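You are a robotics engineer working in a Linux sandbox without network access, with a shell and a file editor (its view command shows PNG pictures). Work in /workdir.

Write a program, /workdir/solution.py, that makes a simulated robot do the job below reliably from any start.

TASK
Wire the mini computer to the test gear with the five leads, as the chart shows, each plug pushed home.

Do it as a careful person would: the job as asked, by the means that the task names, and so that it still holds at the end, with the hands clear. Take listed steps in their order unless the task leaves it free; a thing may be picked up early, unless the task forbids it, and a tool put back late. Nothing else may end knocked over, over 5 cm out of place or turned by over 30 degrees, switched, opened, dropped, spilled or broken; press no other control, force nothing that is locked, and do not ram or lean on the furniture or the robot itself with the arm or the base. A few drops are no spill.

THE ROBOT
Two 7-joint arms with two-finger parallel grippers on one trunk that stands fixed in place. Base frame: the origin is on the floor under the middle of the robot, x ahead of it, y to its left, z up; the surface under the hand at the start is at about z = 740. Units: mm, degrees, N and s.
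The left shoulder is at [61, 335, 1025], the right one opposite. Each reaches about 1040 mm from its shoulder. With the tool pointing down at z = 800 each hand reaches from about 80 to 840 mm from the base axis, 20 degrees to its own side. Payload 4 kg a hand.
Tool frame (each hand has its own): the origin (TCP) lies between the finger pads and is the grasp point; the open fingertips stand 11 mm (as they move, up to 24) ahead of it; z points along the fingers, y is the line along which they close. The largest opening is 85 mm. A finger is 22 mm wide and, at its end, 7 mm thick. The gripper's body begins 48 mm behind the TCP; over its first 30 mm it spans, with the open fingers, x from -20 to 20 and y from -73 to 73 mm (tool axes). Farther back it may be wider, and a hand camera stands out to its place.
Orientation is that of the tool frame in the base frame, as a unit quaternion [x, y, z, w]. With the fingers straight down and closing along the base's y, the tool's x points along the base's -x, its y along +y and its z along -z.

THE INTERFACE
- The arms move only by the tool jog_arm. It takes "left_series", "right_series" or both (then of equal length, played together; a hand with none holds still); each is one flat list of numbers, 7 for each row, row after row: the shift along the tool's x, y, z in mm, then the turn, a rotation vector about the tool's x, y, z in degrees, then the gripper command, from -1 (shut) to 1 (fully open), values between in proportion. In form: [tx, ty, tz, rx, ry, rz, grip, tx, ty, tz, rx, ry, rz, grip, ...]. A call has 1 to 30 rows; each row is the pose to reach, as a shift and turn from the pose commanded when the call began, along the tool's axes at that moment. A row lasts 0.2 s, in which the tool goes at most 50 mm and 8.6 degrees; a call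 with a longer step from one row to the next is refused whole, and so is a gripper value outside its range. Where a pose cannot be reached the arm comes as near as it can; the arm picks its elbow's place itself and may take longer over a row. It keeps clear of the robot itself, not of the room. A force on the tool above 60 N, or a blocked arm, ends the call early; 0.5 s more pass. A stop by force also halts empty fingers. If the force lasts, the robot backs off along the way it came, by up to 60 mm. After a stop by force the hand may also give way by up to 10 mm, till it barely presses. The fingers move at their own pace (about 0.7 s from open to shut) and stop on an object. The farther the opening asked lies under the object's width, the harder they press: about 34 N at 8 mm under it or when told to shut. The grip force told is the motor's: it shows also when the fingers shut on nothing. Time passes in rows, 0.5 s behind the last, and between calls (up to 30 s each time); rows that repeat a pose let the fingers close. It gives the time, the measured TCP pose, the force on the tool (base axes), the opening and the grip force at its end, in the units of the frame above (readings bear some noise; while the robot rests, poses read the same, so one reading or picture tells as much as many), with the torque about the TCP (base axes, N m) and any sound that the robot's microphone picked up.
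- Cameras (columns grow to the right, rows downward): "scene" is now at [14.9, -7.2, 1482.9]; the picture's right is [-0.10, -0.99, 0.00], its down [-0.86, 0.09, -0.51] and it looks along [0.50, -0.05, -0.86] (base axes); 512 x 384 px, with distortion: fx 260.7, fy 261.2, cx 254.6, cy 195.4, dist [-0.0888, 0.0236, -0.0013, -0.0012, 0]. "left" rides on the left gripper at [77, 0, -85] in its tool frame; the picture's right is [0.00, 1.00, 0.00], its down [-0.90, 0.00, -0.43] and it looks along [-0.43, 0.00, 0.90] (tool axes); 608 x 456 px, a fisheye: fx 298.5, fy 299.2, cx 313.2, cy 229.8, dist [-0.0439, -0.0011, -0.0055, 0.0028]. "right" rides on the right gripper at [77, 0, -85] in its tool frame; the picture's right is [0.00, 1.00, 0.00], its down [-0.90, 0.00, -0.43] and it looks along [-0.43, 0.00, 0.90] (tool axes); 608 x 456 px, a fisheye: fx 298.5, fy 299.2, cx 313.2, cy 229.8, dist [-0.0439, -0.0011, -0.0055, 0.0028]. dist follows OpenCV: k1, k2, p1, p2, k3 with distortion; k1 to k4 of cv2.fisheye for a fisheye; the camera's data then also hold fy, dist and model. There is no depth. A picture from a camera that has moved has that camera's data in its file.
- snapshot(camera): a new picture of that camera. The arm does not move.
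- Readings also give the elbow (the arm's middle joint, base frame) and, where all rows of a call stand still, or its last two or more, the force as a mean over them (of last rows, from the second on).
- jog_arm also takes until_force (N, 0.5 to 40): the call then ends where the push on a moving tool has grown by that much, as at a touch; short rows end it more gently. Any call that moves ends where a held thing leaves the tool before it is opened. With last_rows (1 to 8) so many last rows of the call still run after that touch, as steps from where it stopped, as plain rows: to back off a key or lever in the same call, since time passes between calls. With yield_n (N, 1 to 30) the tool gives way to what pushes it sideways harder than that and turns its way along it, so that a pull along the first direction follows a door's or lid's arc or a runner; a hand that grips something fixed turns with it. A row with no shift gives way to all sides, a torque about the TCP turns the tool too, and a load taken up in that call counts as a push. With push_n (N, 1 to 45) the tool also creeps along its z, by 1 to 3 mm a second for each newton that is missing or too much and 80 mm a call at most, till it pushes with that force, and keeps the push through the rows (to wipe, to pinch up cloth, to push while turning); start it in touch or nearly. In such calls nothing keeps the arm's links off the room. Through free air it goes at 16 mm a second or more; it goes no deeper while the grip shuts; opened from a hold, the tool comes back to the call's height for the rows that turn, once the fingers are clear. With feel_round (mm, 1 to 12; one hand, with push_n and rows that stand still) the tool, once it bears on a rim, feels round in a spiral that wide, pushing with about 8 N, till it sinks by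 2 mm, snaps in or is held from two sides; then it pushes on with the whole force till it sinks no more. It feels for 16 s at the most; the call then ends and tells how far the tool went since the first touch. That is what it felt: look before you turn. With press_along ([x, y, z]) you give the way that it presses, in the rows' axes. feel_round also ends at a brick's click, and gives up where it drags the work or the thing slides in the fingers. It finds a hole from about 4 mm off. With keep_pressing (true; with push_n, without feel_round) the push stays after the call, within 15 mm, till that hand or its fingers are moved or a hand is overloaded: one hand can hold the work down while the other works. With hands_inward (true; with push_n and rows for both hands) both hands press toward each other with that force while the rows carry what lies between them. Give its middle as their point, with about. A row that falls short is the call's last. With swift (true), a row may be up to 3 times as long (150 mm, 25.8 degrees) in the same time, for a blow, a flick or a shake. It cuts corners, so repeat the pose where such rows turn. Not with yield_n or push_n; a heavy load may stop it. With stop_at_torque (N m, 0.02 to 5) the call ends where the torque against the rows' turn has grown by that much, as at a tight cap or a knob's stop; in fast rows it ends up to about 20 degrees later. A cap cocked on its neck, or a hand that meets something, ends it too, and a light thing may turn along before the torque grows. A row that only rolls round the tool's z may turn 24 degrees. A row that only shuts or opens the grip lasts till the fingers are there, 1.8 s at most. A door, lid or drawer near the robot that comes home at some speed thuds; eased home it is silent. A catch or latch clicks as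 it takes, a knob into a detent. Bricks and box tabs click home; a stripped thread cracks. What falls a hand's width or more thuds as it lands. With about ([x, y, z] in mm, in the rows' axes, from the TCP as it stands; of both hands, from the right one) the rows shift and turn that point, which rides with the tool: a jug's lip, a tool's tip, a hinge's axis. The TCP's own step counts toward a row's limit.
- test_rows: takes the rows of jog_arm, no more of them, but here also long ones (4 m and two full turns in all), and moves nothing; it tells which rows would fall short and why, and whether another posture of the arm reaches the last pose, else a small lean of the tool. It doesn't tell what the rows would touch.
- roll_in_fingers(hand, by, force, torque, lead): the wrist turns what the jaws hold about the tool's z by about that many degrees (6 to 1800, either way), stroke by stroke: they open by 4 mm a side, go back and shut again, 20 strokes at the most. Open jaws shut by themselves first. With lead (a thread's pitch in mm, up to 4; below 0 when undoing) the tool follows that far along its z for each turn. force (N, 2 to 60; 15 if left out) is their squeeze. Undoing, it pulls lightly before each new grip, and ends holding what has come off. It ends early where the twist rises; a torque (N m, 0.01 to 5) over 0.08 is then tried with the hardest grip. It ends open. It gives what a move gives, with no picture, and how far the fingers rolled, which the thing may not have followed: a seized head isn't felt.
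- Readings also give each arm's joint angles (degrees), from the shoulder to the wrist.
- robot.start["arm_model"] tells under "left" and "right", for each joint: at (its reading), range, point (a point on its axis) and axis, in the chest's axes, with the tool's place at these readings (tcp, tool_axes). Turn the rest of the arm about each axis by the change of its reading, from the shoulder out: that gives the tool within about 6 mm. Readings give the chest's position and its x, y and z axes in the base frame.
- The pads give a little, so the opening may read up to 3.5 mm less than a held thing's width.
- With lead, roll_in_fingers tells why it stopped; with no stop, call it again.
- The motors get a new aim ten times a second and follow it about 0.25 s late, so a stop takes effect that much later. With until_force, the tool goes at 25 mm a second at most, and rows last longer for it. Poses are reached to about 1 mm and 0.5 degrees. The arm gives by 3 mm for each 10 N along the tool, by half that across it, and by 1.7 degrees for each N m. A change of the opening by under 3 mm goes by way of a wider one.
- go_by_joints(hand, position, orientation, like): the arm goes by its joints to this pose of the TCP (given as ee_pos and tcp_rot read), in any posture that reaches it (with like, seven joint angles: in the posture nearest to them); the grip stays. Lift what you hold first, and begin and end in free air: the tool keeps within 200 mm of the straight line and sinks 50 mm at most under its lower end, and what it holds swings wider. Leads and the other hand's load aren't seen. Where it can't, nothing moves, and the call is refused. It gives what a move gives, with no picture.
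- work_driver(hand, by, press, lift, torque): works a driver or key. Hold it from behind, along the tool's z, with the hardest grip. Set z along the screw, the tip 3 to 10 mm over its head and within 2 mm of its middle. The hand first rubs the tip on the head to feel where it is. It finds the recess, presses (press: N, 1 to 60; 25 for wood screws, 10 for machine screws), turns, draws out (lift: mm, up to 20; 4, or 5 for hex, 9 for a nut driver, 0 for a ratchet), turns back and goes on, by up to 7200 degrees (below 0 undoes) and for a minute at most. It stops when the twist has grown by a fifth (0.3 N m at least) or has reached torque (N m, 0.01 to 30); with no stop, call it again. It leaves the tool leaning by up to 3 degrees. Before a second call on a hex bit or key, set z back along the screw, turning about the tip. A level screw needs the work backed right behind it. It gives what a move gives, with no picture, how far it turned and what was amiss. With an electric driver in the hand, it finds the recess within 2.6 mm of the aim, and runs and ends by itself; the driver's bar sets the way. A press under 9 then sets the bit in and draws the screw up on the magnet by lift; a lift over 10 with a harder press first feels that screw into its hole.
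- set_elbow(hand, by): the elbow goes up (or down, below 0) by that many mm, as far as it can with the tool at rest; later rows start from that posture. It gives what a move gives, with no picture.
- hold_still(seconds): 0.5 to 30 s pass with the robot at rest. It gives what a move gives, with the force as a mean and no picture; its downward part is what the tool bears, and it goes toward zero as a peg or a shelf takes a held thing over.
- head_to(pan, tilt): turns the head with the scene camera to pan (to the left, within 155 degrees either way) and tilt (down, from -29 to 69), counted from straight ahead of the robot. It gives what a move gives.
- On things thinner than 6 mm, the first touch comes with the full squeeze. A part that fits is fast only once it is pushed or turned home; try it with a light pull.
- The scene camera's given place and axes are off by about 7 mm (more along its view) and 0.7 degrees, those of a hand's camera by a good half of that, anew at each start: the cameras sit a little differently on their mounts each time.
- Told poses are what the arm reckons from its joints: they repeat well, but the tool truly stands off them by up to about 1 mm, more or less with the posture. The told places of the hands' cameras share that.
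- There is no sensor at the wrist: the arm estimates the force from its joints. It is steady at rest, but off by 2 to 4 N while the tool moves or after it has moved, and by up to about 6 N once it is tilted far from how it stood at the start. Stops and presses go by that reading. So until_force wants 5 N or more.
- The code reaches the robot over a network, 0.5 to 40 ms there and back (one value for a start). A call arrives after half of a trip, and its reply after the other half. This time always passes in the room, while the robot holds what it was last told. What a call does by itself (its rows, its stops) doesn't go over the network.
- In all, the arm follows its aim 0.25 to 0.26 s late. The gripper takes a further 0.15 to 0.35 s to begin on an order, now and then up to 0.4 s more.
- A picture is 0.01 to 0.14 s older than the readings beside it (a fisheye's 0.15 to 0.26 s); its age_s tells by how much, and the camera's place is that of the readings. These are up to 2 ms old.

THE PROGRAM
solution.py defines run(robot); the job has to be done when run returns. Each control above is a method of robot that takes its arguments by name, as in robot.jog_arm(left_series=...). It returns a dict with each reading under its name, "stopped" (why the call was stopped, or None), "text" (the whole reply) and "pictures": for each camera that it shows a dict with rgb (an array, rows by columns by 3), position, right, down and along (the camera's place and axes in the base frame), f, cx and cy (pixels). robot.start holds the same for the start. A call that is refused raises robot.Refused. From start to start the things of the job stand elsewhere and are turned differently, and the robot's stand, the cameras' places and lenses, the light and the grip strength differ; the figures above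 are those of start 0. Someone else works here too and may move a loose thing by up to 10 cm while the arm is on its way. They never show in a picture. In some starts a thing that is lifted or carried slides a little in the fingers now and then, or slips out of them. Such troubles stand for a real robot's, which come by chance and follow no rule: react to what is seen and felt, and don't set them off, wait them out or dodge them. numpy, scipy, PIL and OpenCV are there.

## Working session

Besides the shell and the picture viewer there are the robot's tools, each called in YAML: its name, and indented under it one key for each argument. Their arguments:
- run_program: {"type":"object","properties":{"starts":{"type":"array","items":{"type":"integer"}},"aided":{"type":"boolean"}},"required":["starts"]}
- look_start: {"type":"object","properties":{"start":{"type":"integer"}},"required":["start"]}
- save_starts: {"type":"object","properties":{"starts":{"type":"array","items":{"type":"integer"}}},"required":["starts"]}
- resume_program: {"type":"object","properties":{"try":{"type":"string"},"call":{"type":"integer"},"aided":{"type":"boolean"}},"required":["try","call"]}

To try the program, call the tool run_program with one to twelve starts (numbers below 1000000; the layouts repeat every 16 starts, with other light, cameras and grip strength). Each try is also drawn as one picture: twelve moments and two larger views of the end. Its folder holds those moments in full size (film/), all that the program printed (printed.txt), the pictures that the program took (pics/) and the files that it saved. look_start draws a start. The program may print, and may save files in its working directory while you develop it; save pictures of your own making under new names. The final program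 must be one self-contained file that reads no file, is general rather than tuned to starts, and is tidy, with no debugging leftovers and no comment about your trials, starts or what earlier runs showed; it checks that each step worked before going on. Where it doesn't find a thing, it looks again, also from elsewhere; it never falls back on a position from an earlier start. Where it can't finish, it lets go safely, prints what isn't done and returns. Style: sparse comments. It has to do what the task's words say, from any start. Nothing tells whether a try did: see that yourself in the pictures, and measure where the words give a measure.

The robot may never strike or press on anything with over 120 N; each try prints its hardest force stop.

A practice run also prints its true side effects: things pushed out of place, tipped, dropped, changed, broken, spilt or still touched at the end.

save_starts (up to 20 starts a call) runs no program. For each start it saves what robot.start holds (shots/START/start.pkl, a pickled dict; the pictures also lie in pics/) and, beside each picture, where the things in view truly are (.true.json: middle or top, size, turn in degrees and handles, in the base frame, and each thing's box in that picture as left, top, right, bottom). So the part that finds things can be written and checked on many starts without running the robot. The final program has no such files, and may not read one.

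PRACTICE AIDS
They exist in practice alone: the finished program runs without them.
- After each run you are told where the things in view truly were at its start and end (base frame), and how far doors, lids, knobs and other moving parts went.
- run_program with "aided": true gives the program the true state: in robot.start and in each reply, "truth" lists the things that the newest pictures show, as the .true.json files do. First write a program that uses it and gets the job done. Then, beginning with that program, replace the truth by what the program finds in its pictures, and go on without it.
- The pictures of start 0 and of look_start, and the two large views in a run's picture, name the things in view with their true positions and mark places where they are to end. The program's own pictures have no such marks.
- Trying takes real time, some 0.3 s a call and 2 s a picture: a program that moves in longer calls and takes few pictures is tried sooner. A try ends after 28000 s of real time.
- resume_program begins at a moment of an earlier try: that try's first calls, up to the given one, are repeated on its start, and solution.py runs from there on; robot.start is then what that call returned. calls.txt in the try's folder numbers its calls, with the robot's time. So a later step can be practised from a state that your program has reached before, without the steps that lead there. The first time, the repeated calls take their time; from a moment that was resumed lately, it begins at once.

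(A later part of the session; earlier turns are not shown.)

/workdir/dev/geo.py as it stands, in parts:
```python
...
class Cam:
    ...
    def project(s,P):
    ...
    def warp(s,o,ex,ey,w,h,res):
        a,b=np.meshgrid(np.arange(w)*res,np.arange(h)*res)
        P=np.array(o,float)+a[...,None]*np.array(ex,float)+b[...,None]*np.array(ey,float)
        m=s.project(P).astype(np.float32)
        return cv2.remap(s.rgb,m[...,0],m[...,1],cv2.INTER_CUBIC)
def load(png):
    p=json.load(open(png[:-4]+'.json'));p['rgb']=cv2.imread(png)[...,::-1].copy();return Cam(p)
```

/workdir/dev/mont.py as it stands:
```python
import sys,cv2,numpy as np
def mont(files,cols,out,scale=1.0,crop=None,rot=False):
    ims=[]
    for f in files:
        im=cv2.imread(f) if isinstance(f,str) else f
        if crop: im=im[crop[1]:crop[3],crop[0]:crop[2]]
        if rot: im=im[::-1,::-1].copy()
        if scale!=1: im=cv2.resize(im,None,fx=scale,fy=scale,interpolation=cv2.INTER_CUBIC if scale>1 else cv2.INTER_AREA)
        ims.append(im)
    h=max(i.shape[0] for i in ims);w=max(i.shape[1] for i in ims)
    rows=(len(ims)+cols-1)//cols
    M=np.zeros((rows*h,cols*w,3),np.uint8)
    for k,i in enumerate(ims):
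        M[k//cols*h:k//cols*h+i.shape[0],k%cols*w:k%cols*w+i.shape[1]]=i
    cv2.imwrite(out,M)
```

View /workdir/view/a.png

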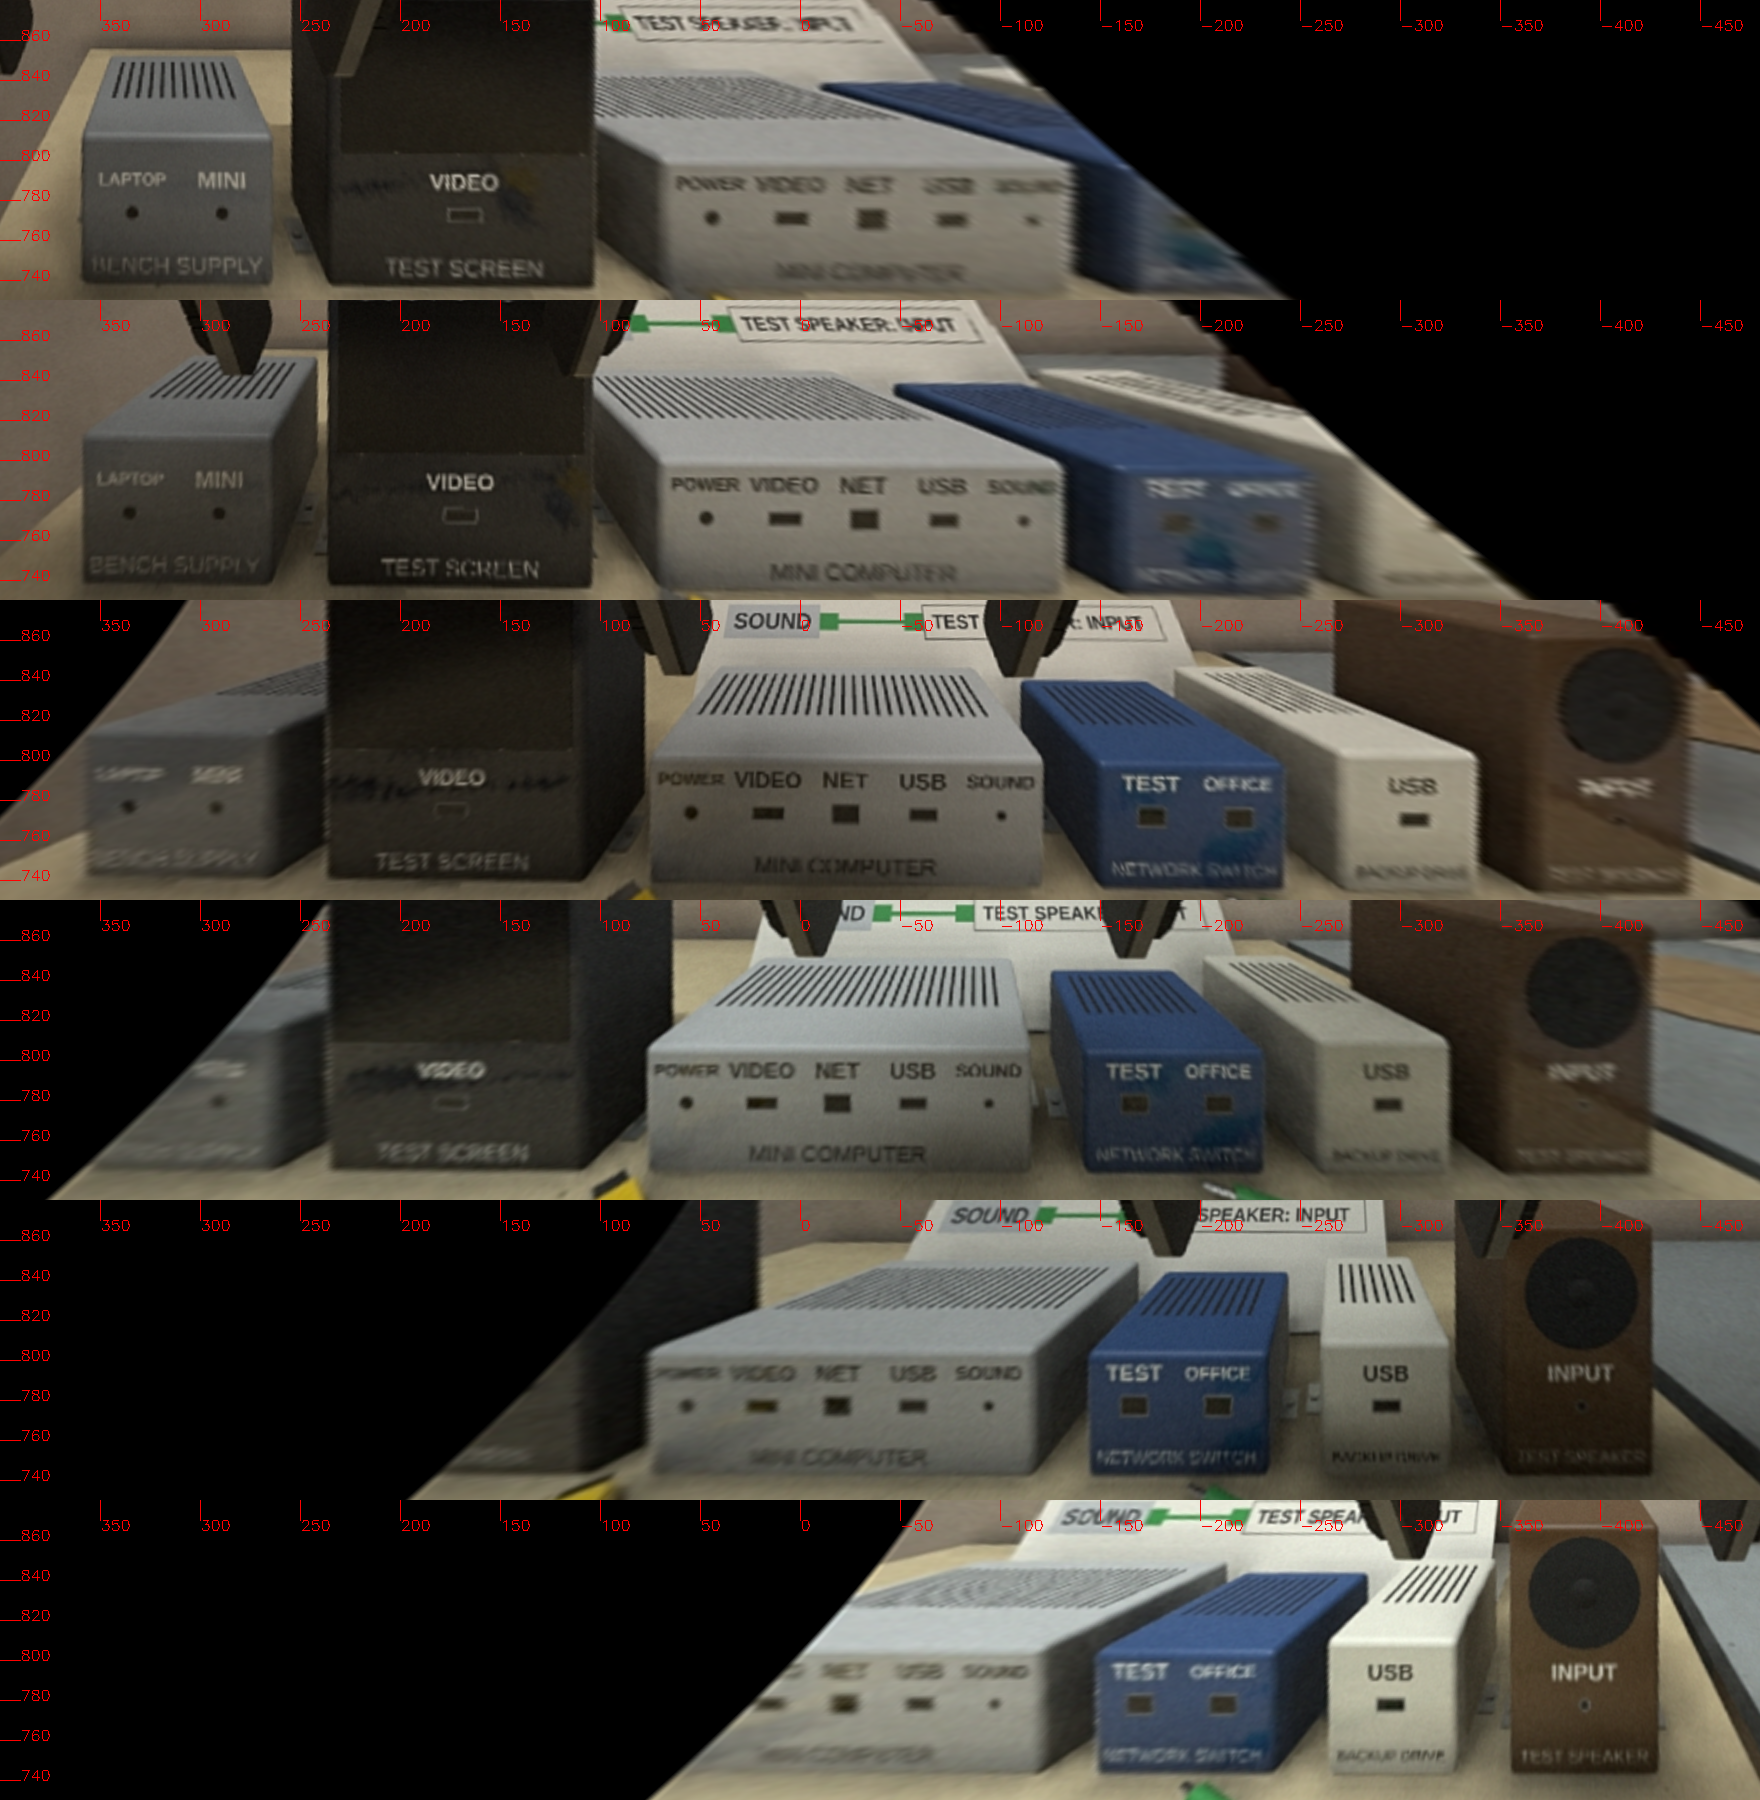

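```bash
cd /workdir && python3 -c "
import pickle,numpy as np
from scipy.spatial.transform import Rotation as Rot
np.set_printoptions(precision=3,suppress=True,linewidth=200)
for i in range(16):
    s=pickle.load(open(f'shots/{i}/start.pkl','rb'))
    o=[]
    for h in ('left','right'):
        R=Rot.from_quat(s[h+'_tcp_rot']).as_matrix();p=s['pictures'][h]
        o.append(R.T@(p['position']-s[h+'_ee_pos']));o.append(R.T@p['along'])
    print(i,*o,p['f'],p['fy'],p['cx'],p['cy'],p['dist'],s['pictures']['left']['cx'])
"
cat > dev/base.py <<'E'
import numpy as np, cv2, time
from scipy.spatial.transform import Rotation as Rot

def tool(yaw, tilt):
    """heading yaw (deg) = where the plug points; tilt = fingers lean forward"""
    return (Rot.from_euler('z', yaw, degrees=True) * Rot.from_euler('y', -tilt, degrees=True) * Rot.from_quat([0, 1, 0, 0])).as_matrix()

class Arm:
    def __init__(s, robot, side):
        s.robot, s.side = robot, side
        s.read(robot.start); s.p, s.R, s.g = s.mp.copy(), s.mR.copy(), 1.0
    def read(s, r):
        s.r = r
        s.mp = np.array(r[s.side + '_ee_pos']); s.mR = Rot.from_quat(r[s.side + '_tcp_rot']).as_matrix()
        s.F = np.array(r[s.side + '_wrist_force']); s.w = r[s.side + '_width']
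    def move(s, p=None, R=None, g=None, step=40, ang=7.5, hold=0, **kw):
        p = s.p if p is None else np.array(p, float); R = s.R if R is None else R; g = s.g if g is None else g
        rv = Rot.from_matrix(s.R.T @ R).as_rotvec(degrees=True)
        n = max(1, int(np.ceil(max(np.linalg.norm(p - s.p) / step, np.linalg.norm(rv) / ang))))
        poses = [(s.p + (p - s.p) * k / n, s.R @ Rot.from_rotvec(rv * k / n, degrees=True).as_matrix()) for k in range(1, n + 1)]
        poses += [poses[-1]] * hold
        for i in range(0, len(poses), 30):
            rows = []
            for q, Q in poses[i:i + 30]:
                rows += list(s.R.T @ (q - s.p)) + list(Rot.from_matrix(s.R.T @ Q).as_rotvec(degrees=True)) + [g]
            r = s.robot.jog_arm(**{s.side + '_series': [float(v) for v in rows]}, **kw)
            s.read(r); s.p, s.R, s.g = q, Q, g
            if r['stopped'] or np.linalg.norm(s.mp-s.p)>6:
                print('STOP',r['stopped'],s.mp,s.p, [l for l in r['text'].split('\n') if not l.startswith(('left_','right_','chest','head'))])
                s.p, s.R = s.mp.copy(), s.mR.copy(); break
        return r
    def say(s,tag=''):
        r=s.r
        print(tag, 't',r['time_s'],'p',s.mp,'cmd',s.p.round(1),'F',s.F,'M',r[s.side+'_moment'],'w',s.w,r[s.side+'_gripper_force'],'j',r[s.side+'_joint angles'],[l for l in r['text'].split('\n') if not l.startswith(('left_','right_','chest','head','time_s'))])
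def grip(w): return float(np.clip(w/85*2-1,-1,1))
E
cat dev/base.py > solution.py; cat >> solution.py <<'E'

def run(robot):
    L, Rr = Arm(robot, 'left'), Arm(robot, 'right')
    T=robot.start['truth']
    Rr.move([400, -450, 1000])
    r=robot.test_rows(left_series=[0,0,100,0,0,0,1, 200,0,200,0,0,90,1, 200,200,200,0,-40,0,1, -900,0,0,0,0,0,1])
    print(r)
    def look(A,c,yaw,tilt,d):
        R=tool(yaw,tilt)
        along=R@np.array([-0.35,0,0.937])
        cam=np.array(c)-along*d
        p=cam-R@np.array([77,0,-85.])
        A.move(A.p*[1,1,0]+[0,0,max(A.p[2],850)])
        A.move(p*[1,1,0]+[0,0,850],R)
        A.move(p,R,hold=1);A.say()
        robot.snapshot(camera=A.side)
    look(L,[381,303,745],0,10,125)
    look(L,[280,187,745],63,5,125)
    look(L,[425,96,746],52,5,125)
    look(L,[425,96,746],-38,25,125)
    look(L,[400,80,746],-100,10,125)
    look(L,[272,-68,744],0,0,125)
    look(L,[272,-68,744],-90,20,125)
    look(L,[280,187,745],-90,10,125)
    L.move([400,300,1000],tool(0,0))
    look(Rr,[425,-202,745],0,10,125)
    Rr.move([400,-300,1000],tool(0,0))
E
```

```text
0 [ 77.3  -0.7 -83.1] [-0.428 -0.001  0.904] [ 75.929   0.    -85.452] [-0.428 -0.001  0.904] 298.5 299.2 313.2 229.8 [-0.044 -0.001 -0.005  0.003] 313.2
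1 [ 76.101   0.248 -83.2  ] [-0.43   0.001  0.903] [ 77.2   0.5 -85.5] [-0.43   0.002  0.903] 298.5 299.2 313.2 229.8 [-0.044 -0.001 -0.005  0.003] 313.2
2 [ 77.3    -0.145 -83.4  ] [-0.43  -0.001  0.903] [ 76.3  -0.7 -85.3] [-0.43  -0.     0.903] 298.5 299.2 313.2 229.8 [-0.044 -0.001 -0.005  0.003] 313.2
3 [ 76.6   0.4 -83.1] [-0.43   0.     0.903] [ 77.329   0.045 -85.655] [-0.429  0.001  0.903] 298.5 299.2 313.2 229.8 [-0.044 -0.001 -0.005  0.003] 313.2
4 [ 76.5  -0.3 -83.1] [-0.432  0.001  0.902] [ 76.199   0.452 -85.5  ] [-0.431  0.001  0.902] 298.5 299.2 313.2 229.8 [-0.044 -0.001 -0.005  0.003] 313.2
5 [ 76.998   0.954 -83.5  ] [-0.431 -0.002  0.902] [ 77.3  -0.1 -85.3] [-0.431 -0.001  0.902] 298.5 299.2 313.2 229.8 [-0.044 -0.001 -0.005  0.003] 313.2
6 [ 76.9  -0.6 -83.5] [-0.431  0.001  0.902] [ 76.159   0.5   -85.305] [-0.43   0.     0.903] 298.5 299.2 313.2 229.8 [-0.044 -0.001 -0.005  0.003] 313.2
7 [ 77.733   0.39  -83.056] [-0.43   0.     0.903] [ 76.727  -0.882 -85.655] [-0.429  0.     0.903] 298.5 299.2 313.2 229.8 [-0.044 -0.001 -0.005  0.003] 313.2
8 [ 76.2   0.8 -82.9] [-0.43  -0.     0.903] [ 77.429   0.171 -85.355] [-0.429 -0.001  0.903] 298.5 299.2 313.2 229.8 [-0.044 -0.001 -0.005  0.003] 313.2
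9 [ 76.634  -0.8   -83.253] [-0.43  -0.001  0.903] [ 76.    0.6 -85.8] [-0.432  0.     0.902] 298.5 299.2 313.2 229.8 [-0.044 -0.001 -0.005  0.003] 313.2
10 [ 76.4  -0.2 -83.3] [-0.432 -0.002  0.902] [ 76.729   0.5   -85.554] [-0.431 -0.001  0.902] 298.5 299.2 313.2 229.8 [-0.044 -0.001 -0.005  0.003] 313.2
11 [ 76.801  -0.646 -83.6  ] [-0.429 -0.001  0.903] [ 76.3   0.1 -85.1] [-0.43   0.     0.903] 298.5 299.2 313.2 229.8 [-0.044 -0.001 -0.005  0.003] 313.2
12 [ 76.9   0.7 -83.6] [-0.43  -0.002  0.903] [ 77.328  -0.484 -85.456] [-0.429 -0.001  0.903] 298.5 299.2 313.2 229.8 [-0.044 -0.001 -0.005  0.003] 313.2
13 [ 77.5     0.333 -83.301] [-0.43  -0.     0.903] [ 76.8  -0.7 -85.5] [-0.43  -0.001  0.903] 298.5 299.2 313.2 229.8 [-0.044 -0.001 -0.005  0.003] 313.2
14 [ 77.633   0.055 -83.355] [-0.431 -0.     0.902] [ 76.502  -1.076 -85.702] [-0.431 -0.001  0.902] 298.5 299.2 313.2 229.8 [-0.044 -0.001 -0.005  0.003] 313.2
15 [ 76.599   0.653 -83.   ] [-0.43   0.     0.903] [ 77.829   0.071 -85.556] [-0.43  -0.001  0.903] 298.5 299.2 313.2 229.8 [-0.044 -0.001 -0.005  0.003] 313.2
```

run_program:
  starts: [0]
  aided: true

```text
start 0: the program ran to its end; ended at 50 s after 40 calls; force stops 0; side effects: none; picture: runs/004_start0/film.png
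truly, at the start (base frame, mm): black power lead middle [391.0, 178.0, 742.0]; black power plug middle [381.0, 303.0, 745.0], turned 1.0 degrees; black power plug middle [425.0, 304.0, 745.0], turned 1.0 degrees; purple video lead middle [223.0, 74.0, 742.0]; purple video plug middle [261.0, 197.0, 745.0], turned -27.0 degrees; purple video plug middle [300.0, 177.0, 745.0], turned -27.0 degrees; yellow network lead middle [376.0, -27.0, 742.0]; yellow network plug middle [425.0, 96.0, 746.0], turned -38.0 degrees; yellow network plug middle [459.0, 69.0, 746.0], turned -38.0 degrees; blue data lead middle [265.0, -195.0, 742.0]; blue data plug middle [251.0, -68.0, 744.0], turned -4.0 degrees; blue data plug middle [295.0, -70.0, 744.0], turned -4.0 degrees; green sound lead middle [394.0, -329.0, 742.0]; green sound plug middle [425.0, -202.0, 745.0], turned -23.0 degrees; green sound plug middle [466.0, -220.0, 745.0], turned -23.0 degrees; wiring chart middle [690.0, -105.0, 873.0], turned -90.0 degrees
truly, at the end (base frame, mm): black power lead middle [391.0, 178.0, 742.0]; black power plug middle [381.0, 303.0, 745.0], turned 1.0 degrees; black power plug middle [425.0, 304.0, 745.0], turned 1.0 degrees; purple video lead middle [223.0, 74.0, 742.0]; purple video plug middle [261.0, 197.0, 745.0], turned -27.0 degrees; purple video plug middle [300.0, 177.0, 745.0], turned -27.0 degrees; yellow network lead middle [376.0, -27.0, 742.0]; yellow network plug middle [425.0, 96.0, 746.0], turned -38.0 degrees; yellow network plug middle [459.0, 69.0, 746.0], turned -38.0 degrees; blue data lead middle [265.0, -195.0, 742.0]; blue data plug middle [251.0, -68.0, 744.0], turned -4.0 degrees; blue data plug middle [295.0, -70.0, 744.0], turned -4.0 degrees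; green sound lead middle [394.0, -329.0, 742.0]; green sound plug middle [425.0, -202.0, 745.0], turned -23.0 degrees; green sound plug middle [466.0, -220.0, 745.0], turned -23.0 degrees; wiring chart middle [690.0, -105.0, 873.0], turned -90.0 degrees
truly, parts that move: brown mailer left inner wall turns from 90 (shut) to 0 (open) degrees: 0 at the start, 0 to 0 on the way, 0 at the end
3.4 213.8 780.2] cmd [293.8 214.  779.9] F [-1.1  1.3  0.7] M [0.04, -0.21, 0.0] w 85.0 0.1 j [31.8, 28.1, -0.7, 140.2, 24.4, 13.5, 60.8] ["left joints allow a turn about the tool's z of: [170.0, -340.0]"]
STOP None [449.9 118.7 800.2] [443.66906953 119.89531932 780.90068312] ['time_s: 13.9', "left joints allow a turn about the tool's z of: [140.0, -330.0]"]
 t 13.9 p [449.9 118.7 800.2] cmd [449.9 118.7 800.2] F [-2.5  6.  37.9] M [0.29, -1.36, 0.24] w 85.0 0.1 j [28.4, 36.3, -6.9, 109.3, 20.7, 33.2, 76.2] ["left joints allow a turn about the tool's z of: [140.0, -330.0]"]
STOP None [445.7 119.4 830.1] [449.9 118.7 850. ] ['time_s: 14.9', "left joints allow a turn about the tool's z of: [140.0, -330.0]"]
 t 19.4 p [438.5  86.1 789.4] cmd [438.   85.8 789.2] F [-0.8 -0.2  0.7] M [0.29, -0.13, -0.05] w 85.0 0.2 j [40.4, 34.4, 13.8, 130.5, 51.2, -14.5, 134.7] ["left joints allow a turn about the tool's z of: [70.0, -360.0]"]
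STOP None [394.5  53.1 815.1] [395.2826024   53.24630873 783.41075097] ['time_s: 24.9', 'left hand out of reach, approached as far as the arm can: row 2 (row 2: joint 6, 7 at its end (1 is at the shoulder); short by 31.0 mm and 0.0 degrees)', "left joints allow a turn about the tool's z of: [0.0, -350.0]"]
 t 24.9 p [394.5  53.1 815.1] cmd [394.5  53.1 815.1] F [0.5 1.2 1. ] M [0.08, 0.0, 0.11] w 85.0 0.0 j [0.1, 104.7, -125.1, 110.3, 93.8, 117.3, 175.4] ['left hand out of reach, approached as far as the arm can: row 2 (row 2: joint 6, 7 at its end (1 is at the shoulder); short by 31.0 mm and 0.0 degrees)', "left joints allow a turn about the tool's z of: [0.0, -350.0]"]
 t 30.2 p [305.6 -67.4 774.9] cmd [305.2 -68.  776.1] F [0.  2.1 1.6] M [-0.34, -0.07, -0.08] w 85.0 0.0 j [18.9, 82.8, -90.2, 100.3, 83.1, 89.2, 60.9] ["left joints allow a turn about the tool's z of: [110.0, -350.0]"]
 t 35.5 p [272.1 -87.6 784.4] cmd [272.  -88.3 785.6] F [0.9 1.2 0. ] M [-0.06, 0.11, -0.1] w 85.0 0.1 j [12.3, 90.3, -98.3, 118.1, 99.4, 82.5, 139.3] ["left joints allow a turn about the tool's z of: [30.0, -320.0]"]
 t 39.5 p [279.8 160.7 781.9] cmd [280.  159.8 782.4] F [0.3 1.6 2. ] M [-0.1, 0.18, 0.0] w 85.0 0.0 j [-16.6, 91.5, -106.0, 141.3, 84.2, 93.1, 144.9] ["left joints allow a turn about the tool's z of: [30.0, -320.0]"]
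 t 48.2 p [ 452.7 -202.3  782.1] cmd [ 452.2 -202.   782.4] F [-1.9  0.5  0.1] M [0.2, -0.37, 0.14] w 85.0 0.1 j [-10.9, 44.0, -45.6, 120.6, 68.9, 36.4, 95.6] ["right joints allow a turn about the tool's z of: [360.0, -90.0]"]
```

```bash
cd /workdir && head -c 2500 runs/004_start0/printed.txt;  python3 -c "
import sys,glob;sys.path.insert(0,'dev')
from mont import mont
f=sorted(glob.glob('runs/004_start0/pics/*left.png'))[1:]+sorted(glob.glob('runs/004_start0/pics/*right.png'))[1:]
print(f)
mont(f,3,'view/a.png',2.2,(170,130,460,340),rot=True)
"
```

```text
{'stopped': None, 'text': 'left hand would fall short: row 3, 4 (row 3: joint 4 at its end (1 is at the shoulder); short by 155.0 mm and 76.0 degrees; no clear posture reaches the last pose from here)', 'left hand would fall short': 'row 3, 4 (row 3: joint 4 at its end (1 is at the shoulder); short by 155.0 mm and 76.0 degrees; no clear posture reaches the last pose from here)', 'truth': [{'name': 'black power lead', 'centre': [391.0, 178.0, 742.0], 'corners': [[362.0, 92.0, 742.0], [393.0, 86.0, 742.0], [425.0, 282.0, 745.0], [381.0, 282.0, 745.0]], 'top_z': 745.0}, {'name': 'black power plug', 'centre': [381.0, 303.0, 745.0], 'size': [11.0, 11.0, 46.0], 'yaw': 1.0, 'tilt': 90, 'foot_top_z': [740.0, 751.0]}, {'name': 'black power plug', 'centre': [425.0, 304.0, 745.0], 'size': [11.0, 11.0, 46.0], 'yaw': 1.0, 'tilt': 90, 'foot_top_z': [740.0, 751.0]}, {'name': 'purple video lead', 'centre': [223.0, 74.0, 742.0], 'corners': [[169.0, 1.0, 739.0], [197.0, -13.0, 742.0], [290.0, 157.0, 745.0], [251.0, 177.0, 745.0]], 'top_z': 745.0}, {'name': 'purple video plug', 'centre': [261.0, 197.0, 745.0], 'size': [21.0, 11.0, 48.0], 'yaw': -27.0, 'tilt': 90, 'foot_top_z': [740.0, 751.0]}, {'name': 'purple video plug', 'centre':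 [300.0, 177.0, 745.0], 'size': [21.0, 11.0, 48.0], 'yaw': -27.0, 'tilt': 90, 'foot_top_z': [740.0, 751.0]}, {'name': 'yellow network lead', 'centre': [376.0, -27.0, 742.0], 'corners': [[318.0, -98.0, 742.0], [348.0, -115.0, 742.0], [447.0, 52.0, 746.0], [412.0, 79.0, 746.0]], 'top_z': 746.0}, {'name': 'yellow network plug', 'centre': [425.0, 96.0, 746.0], 'size': [15.0, 13.0, 46.0], 'yaw': -38.0, 'tilt': 90, 'foot_top_z': [740.0, 753.0]}, {'name': 'yellow network plug', 'centre': [459.0, 69.0, 746.0], 'size': [15.0, 13.0, 46.0], 'yaw': -38.0, 'tilt': 90, 'foot_top_z': [740.0, 753.0]}, {'name': 'blue data lead', 'centre': [265.0, -195.0, 742.0], 'corners': [[244.0, -284.0, 742.0], [274.0, -286.0, 742.0], [294.0, -91.0, 744.0], [250.0, -88.0, 744.0]], 'top_z': 744.0}, {'name': 'blue data plug', 'centre': [251.0, -68.0, 744.0], 'size': [17.0, 9.0, 46.0], 'yaw': -4.0, 'tilt': 90, 'foot_top_z': [740.0, 749.0]}, {'name': 'blue data plug', 'centre': [295.0, -70.0, 744.0], 'size': [17.0, 9.0, 46.0], 'yaw': -4.0, 'tilt': 90, 'foot_top_z': [740.0, 749.0]}, {'name': 'green sound lead', 'centre': [394.0, -329.0, 742.0], 'corners': [[344.0, -404.0, 742.0], [374.0, -418.0, 742.0], [457.0, -240.0, 745.0], [416.0, -223.0, 745.0]], 'top_z': 745.0}, {'name': 'gree['runs/004_start0/pics/007_left.png', 'runs/004_start0/pics/011_left.png', 'runs/004_start0/pics/016_left.png', 'runs/004_start0/pics/021_left.png', 'runs/004_start0/pics/026_left.png', 'runs/004_start0/pics/031_left.png', 'runs/004_start0/pics/036_left.png', 'runs/004_start0/pics/041_left.png', 'runs/004_start0/pics/047_right.png']
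```

View /workdir/view/a.png

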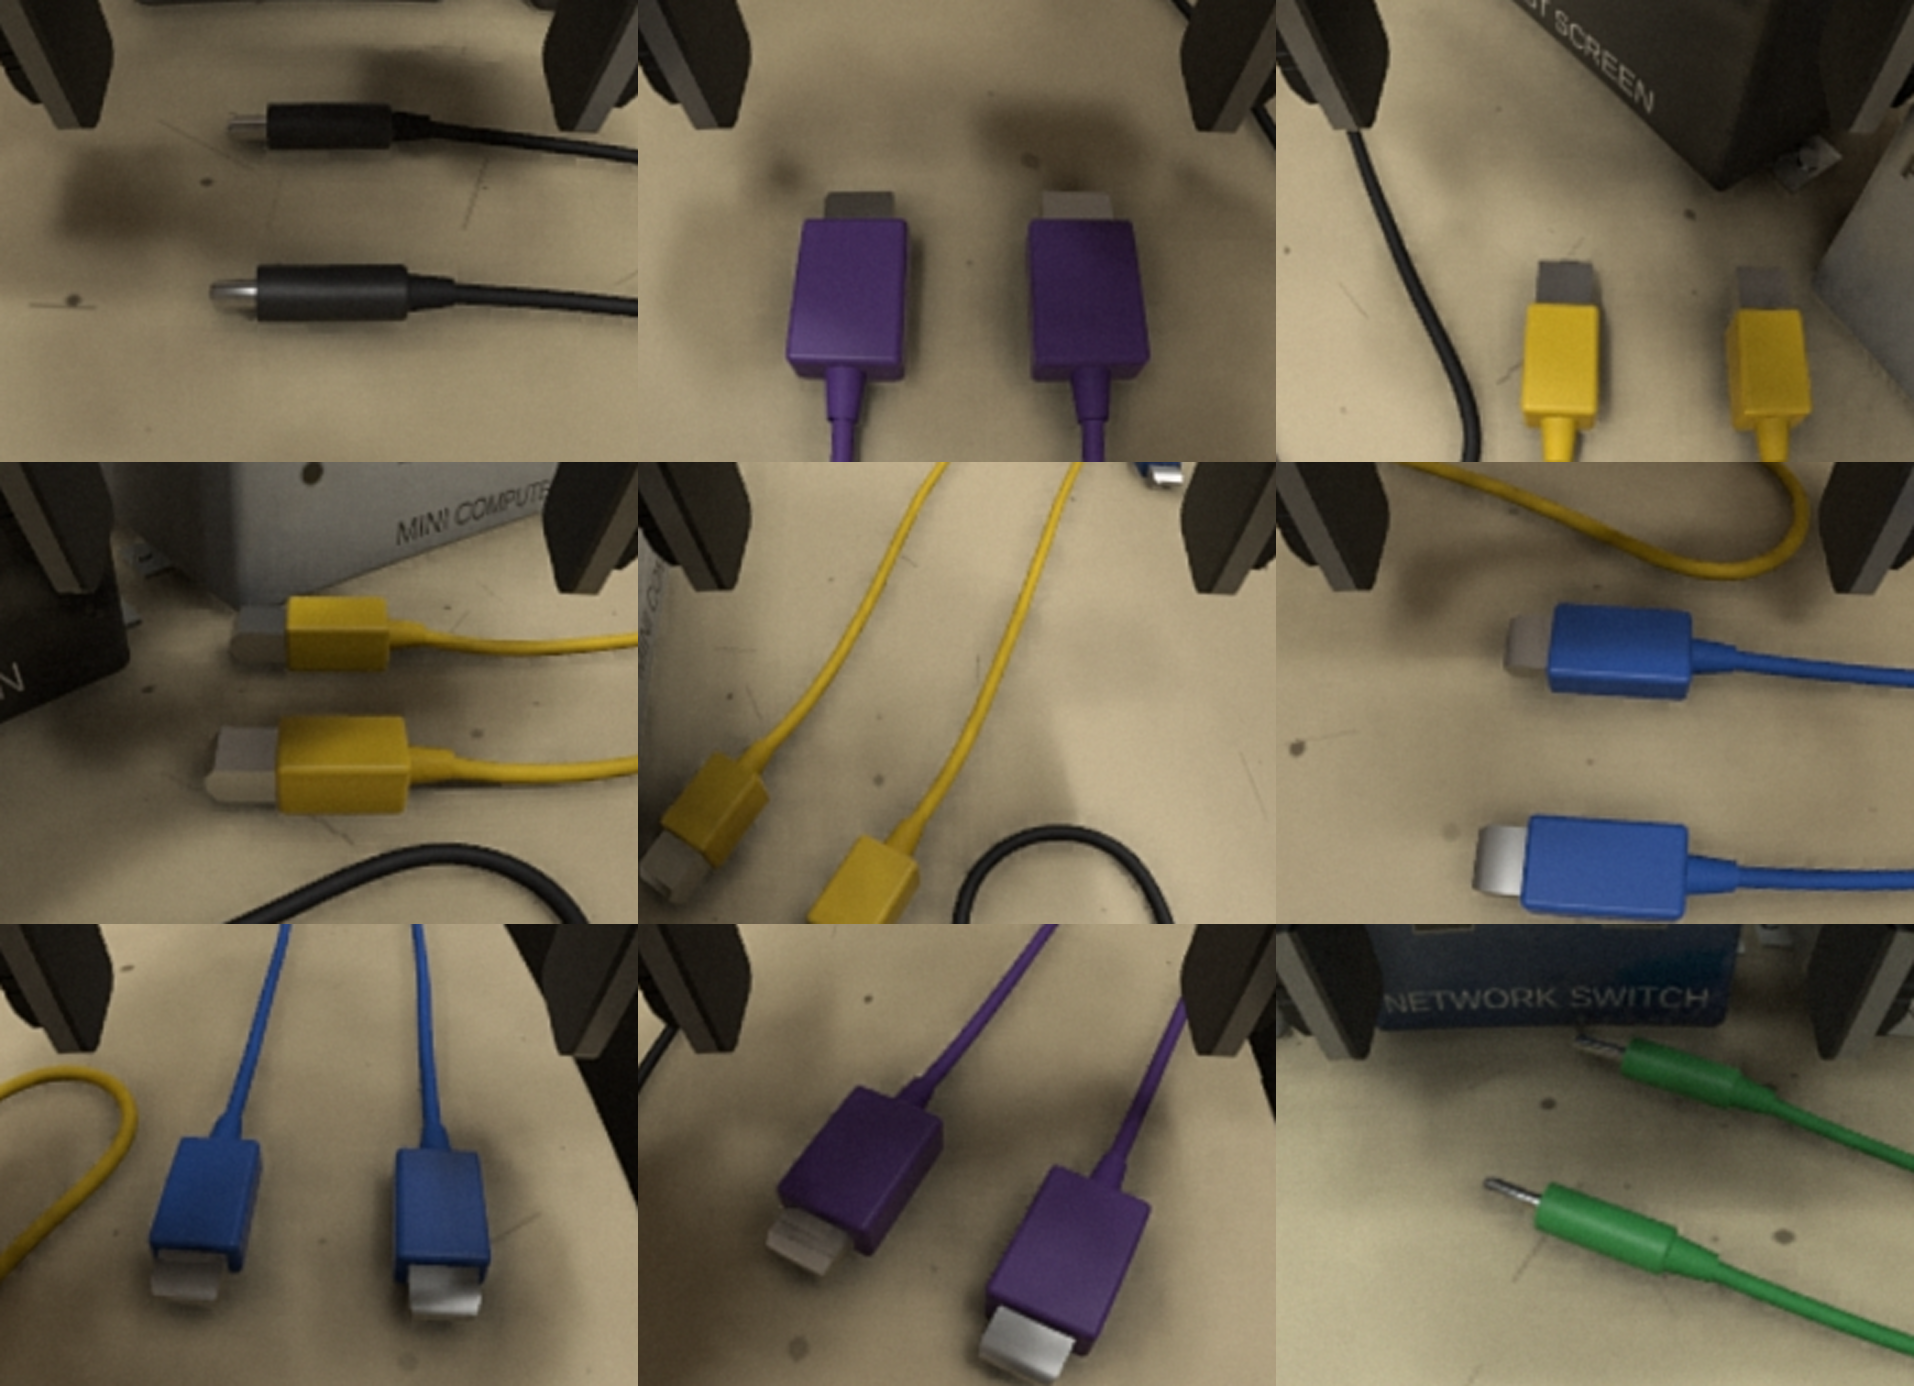

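```bash
cd /workdir && cat > dev/t2.py <<'E'
import sys,glob;sys.path.insert(0,'dev')
from geo import *
from mont import mont
ims=[]
for f in ['runs/004_start0/pics/031_left.png','runs/004_start0/pics/021_left.png','runs/004_start0/pics/026_left.png']:
    c=load(f)
    im=c.rgb.astype(np.float32)
    im=(255*(im/255)**0.6).astype(np.uint8)[...,::-1]
    S=4
    big=cv2.resize(im,None,fx=S,fy=S,interpolation=cv2.INTER_CUBIC)
    c.pos=np.array([77,0,-85.]);a=np.array([-0.43,0,0.903]);r=np.array([0,1.,0]);c.R=np.array([r,np.cross(a,r),a]).T
    for sg in (-1,1):
        for x in (-11,11):
            for y in (42.5,49.5):
                for z in (11,-26.5):
                    p=(c.project([x,sg*y,z])+.5)*S
                    cv2.circle(big,(int(p[0]),int(p[1])),3,(0,0,255),-1)
    ims.append(big[260*S:456*S,70*S:550*S])
mont(ims[:2],1,'view/a.png')
E
python3 dev/t2.py
```

```text
(no output)
```

View /workdir/view/a.png

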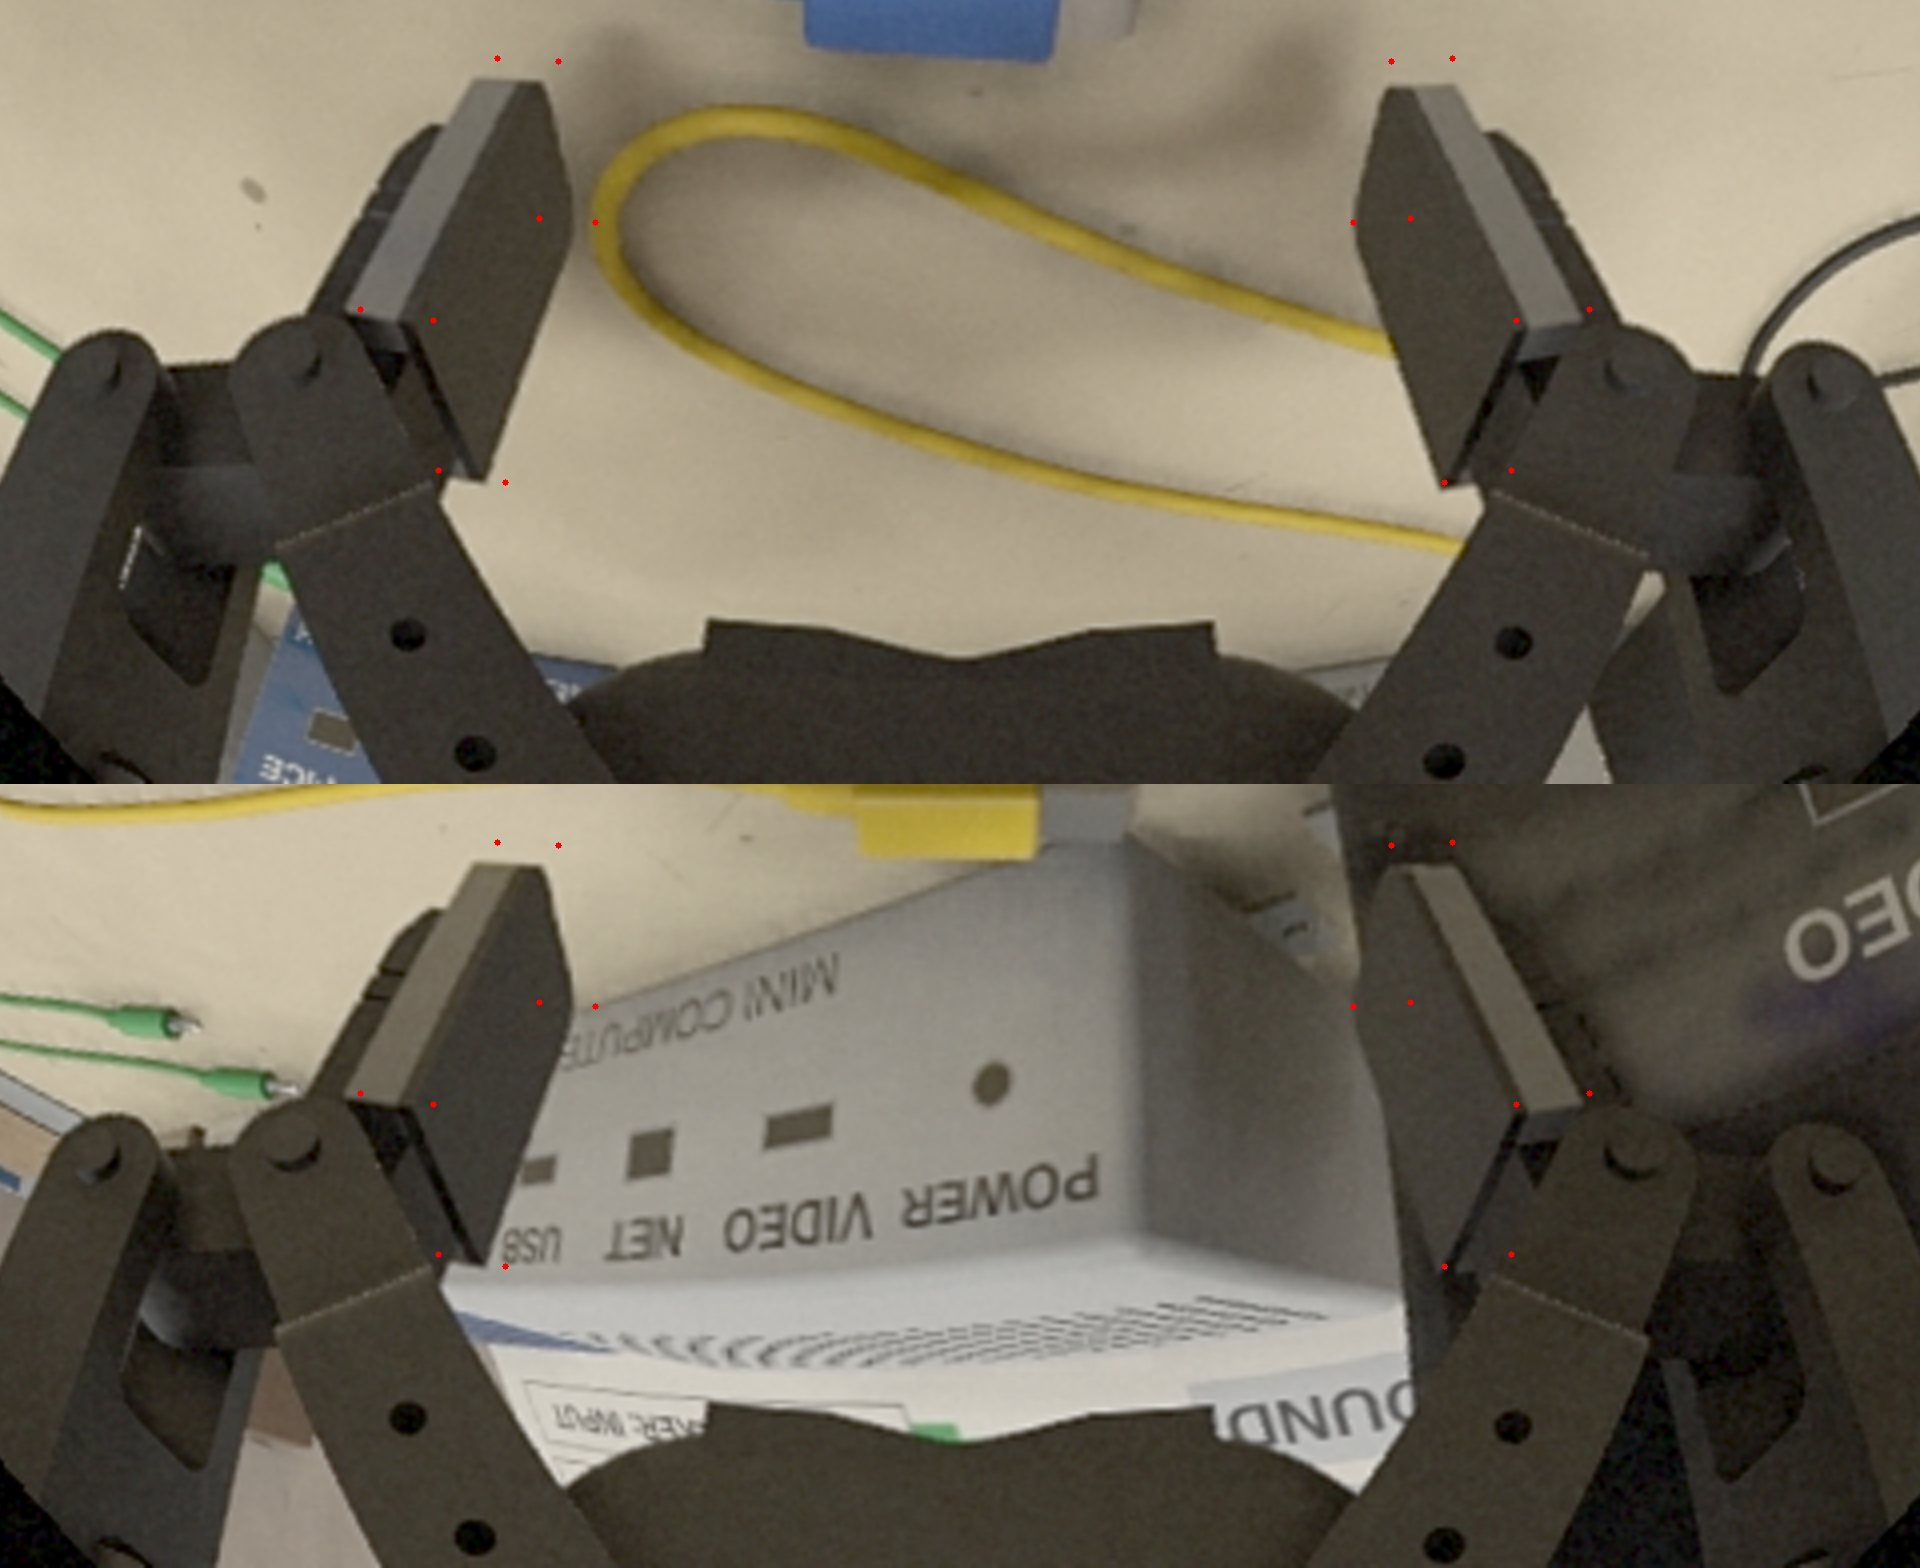

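```bash
cd /workdir && cat > dev/rec.py <<'E'

class Recorder:
    def __init__(s, robot):
        s._r, s.start, s.Refused, s.log = robot, robot.start, robot.Refused, []
        s._add('start', {}, robot.start)
    def _add(s, name, kw, r):
        q = {k: v for k, v in r.items() if k != 'pictures'}
        q['pictures'] = {c: {a: b for a, b in p.items() if a != 'rgb'} for c, p in r.get('pictures', {}).items()}
        s.log.append((name, kw, q))
    def __getattr__(s, name):
        f = getattr(s._r, name)
        def call(**kw):
            r = f(**kw); s._add(name, kw, r); return r
        return call
    def save(s):
        import pickle
        pickle.dump(s.log, open('log.pkl', 'wb'))

def run(robot):
    rec = Recorder(robot)
    try:
        main(rec)
    finally:
        rec.save()
E
sed -n '3,/^def load/p' dev/geo.py | head -n -1 > dev/cam_part.py
cat > dev/m_survey.py <<'E'

def main(robot):
    L, Rr = Arm(robot, 'left'), Arm(robot, 'right')
    L.move([330, 330, 1080]); Rr.move([330, -330, 1080])
    L.move([300, 480, 1080]); Rr.move([300, -480, 1080])
    robot.head_to(pan=0, tilt=60)
    c = Cam(robot.snapshot(camera='scene')['pictures']['scene'])
    im = c.warp([850, 650, 790], [0, -1, 0], [-1, 0, 0], 600, 300, 2.0).astype(np.float32)
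    m = ((im[..., 2] > 1.35 * im[..., 0]) & (im[..., 2] > 1.15 * im[..., 1])).astype(np.uint8)
    m = cv2.morphologyEx(cv2.morphologyEx(m, cv2.MORPH_CLOSE, np.ones((3, 3))), cv2.MORPH_OPEN, np.ones((15, 15)))
    n, lab, st, cen = cv2.connectedComponentsWithStats(m)
    k = 1 + np.argmax(st[1:, 4])
    x0, y0 = 850 - 2 * cen[k][1] - 30, 650 - 2 * cen[k][0] + 170
    print('row', x0, y0, st[k])
    for A, ys in ((L, (330, 190, 60, -60)), (Rr, (-370, -270, -170, 0))):
        A.move([x0 - 80, y0 + ys[0], 980], tool(0, 0), hold=1); A.say()
        robot.snapshot(camera=A.side)
        for y in ys:
            A.move([x0 - 60, y0 + y, 840], tool(0, 15), hold=2); A.say()
            robot.snapshot(camera=A.side)
        A.move([x0 - 100, y0 + ys[3], 920], tool(0, 0), hold=2); A.say()
        robot.snapshot(camera=A.side)
        A.move([x0 - 130, y0 + ys[2], 860], tool(60, 0), hold=2); A.say()
        robot.snapshot(camera=A.side)
        A.move([x0 - 130, y0 + ys[2], 860], tool(-50, 0), hold=2); A.say()
        robot.snapshot(camera=A.side)
        A.move([x0 - 130, y0 + ys[2], 1000], tool(0, 0))
        A.move([350, 480 if A is L else -480, 1080])
E
cat dev/base.py dev/cam_part.py dev/m_survey.py dev/rec.py > solution.py
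```

```text
(no output)
```

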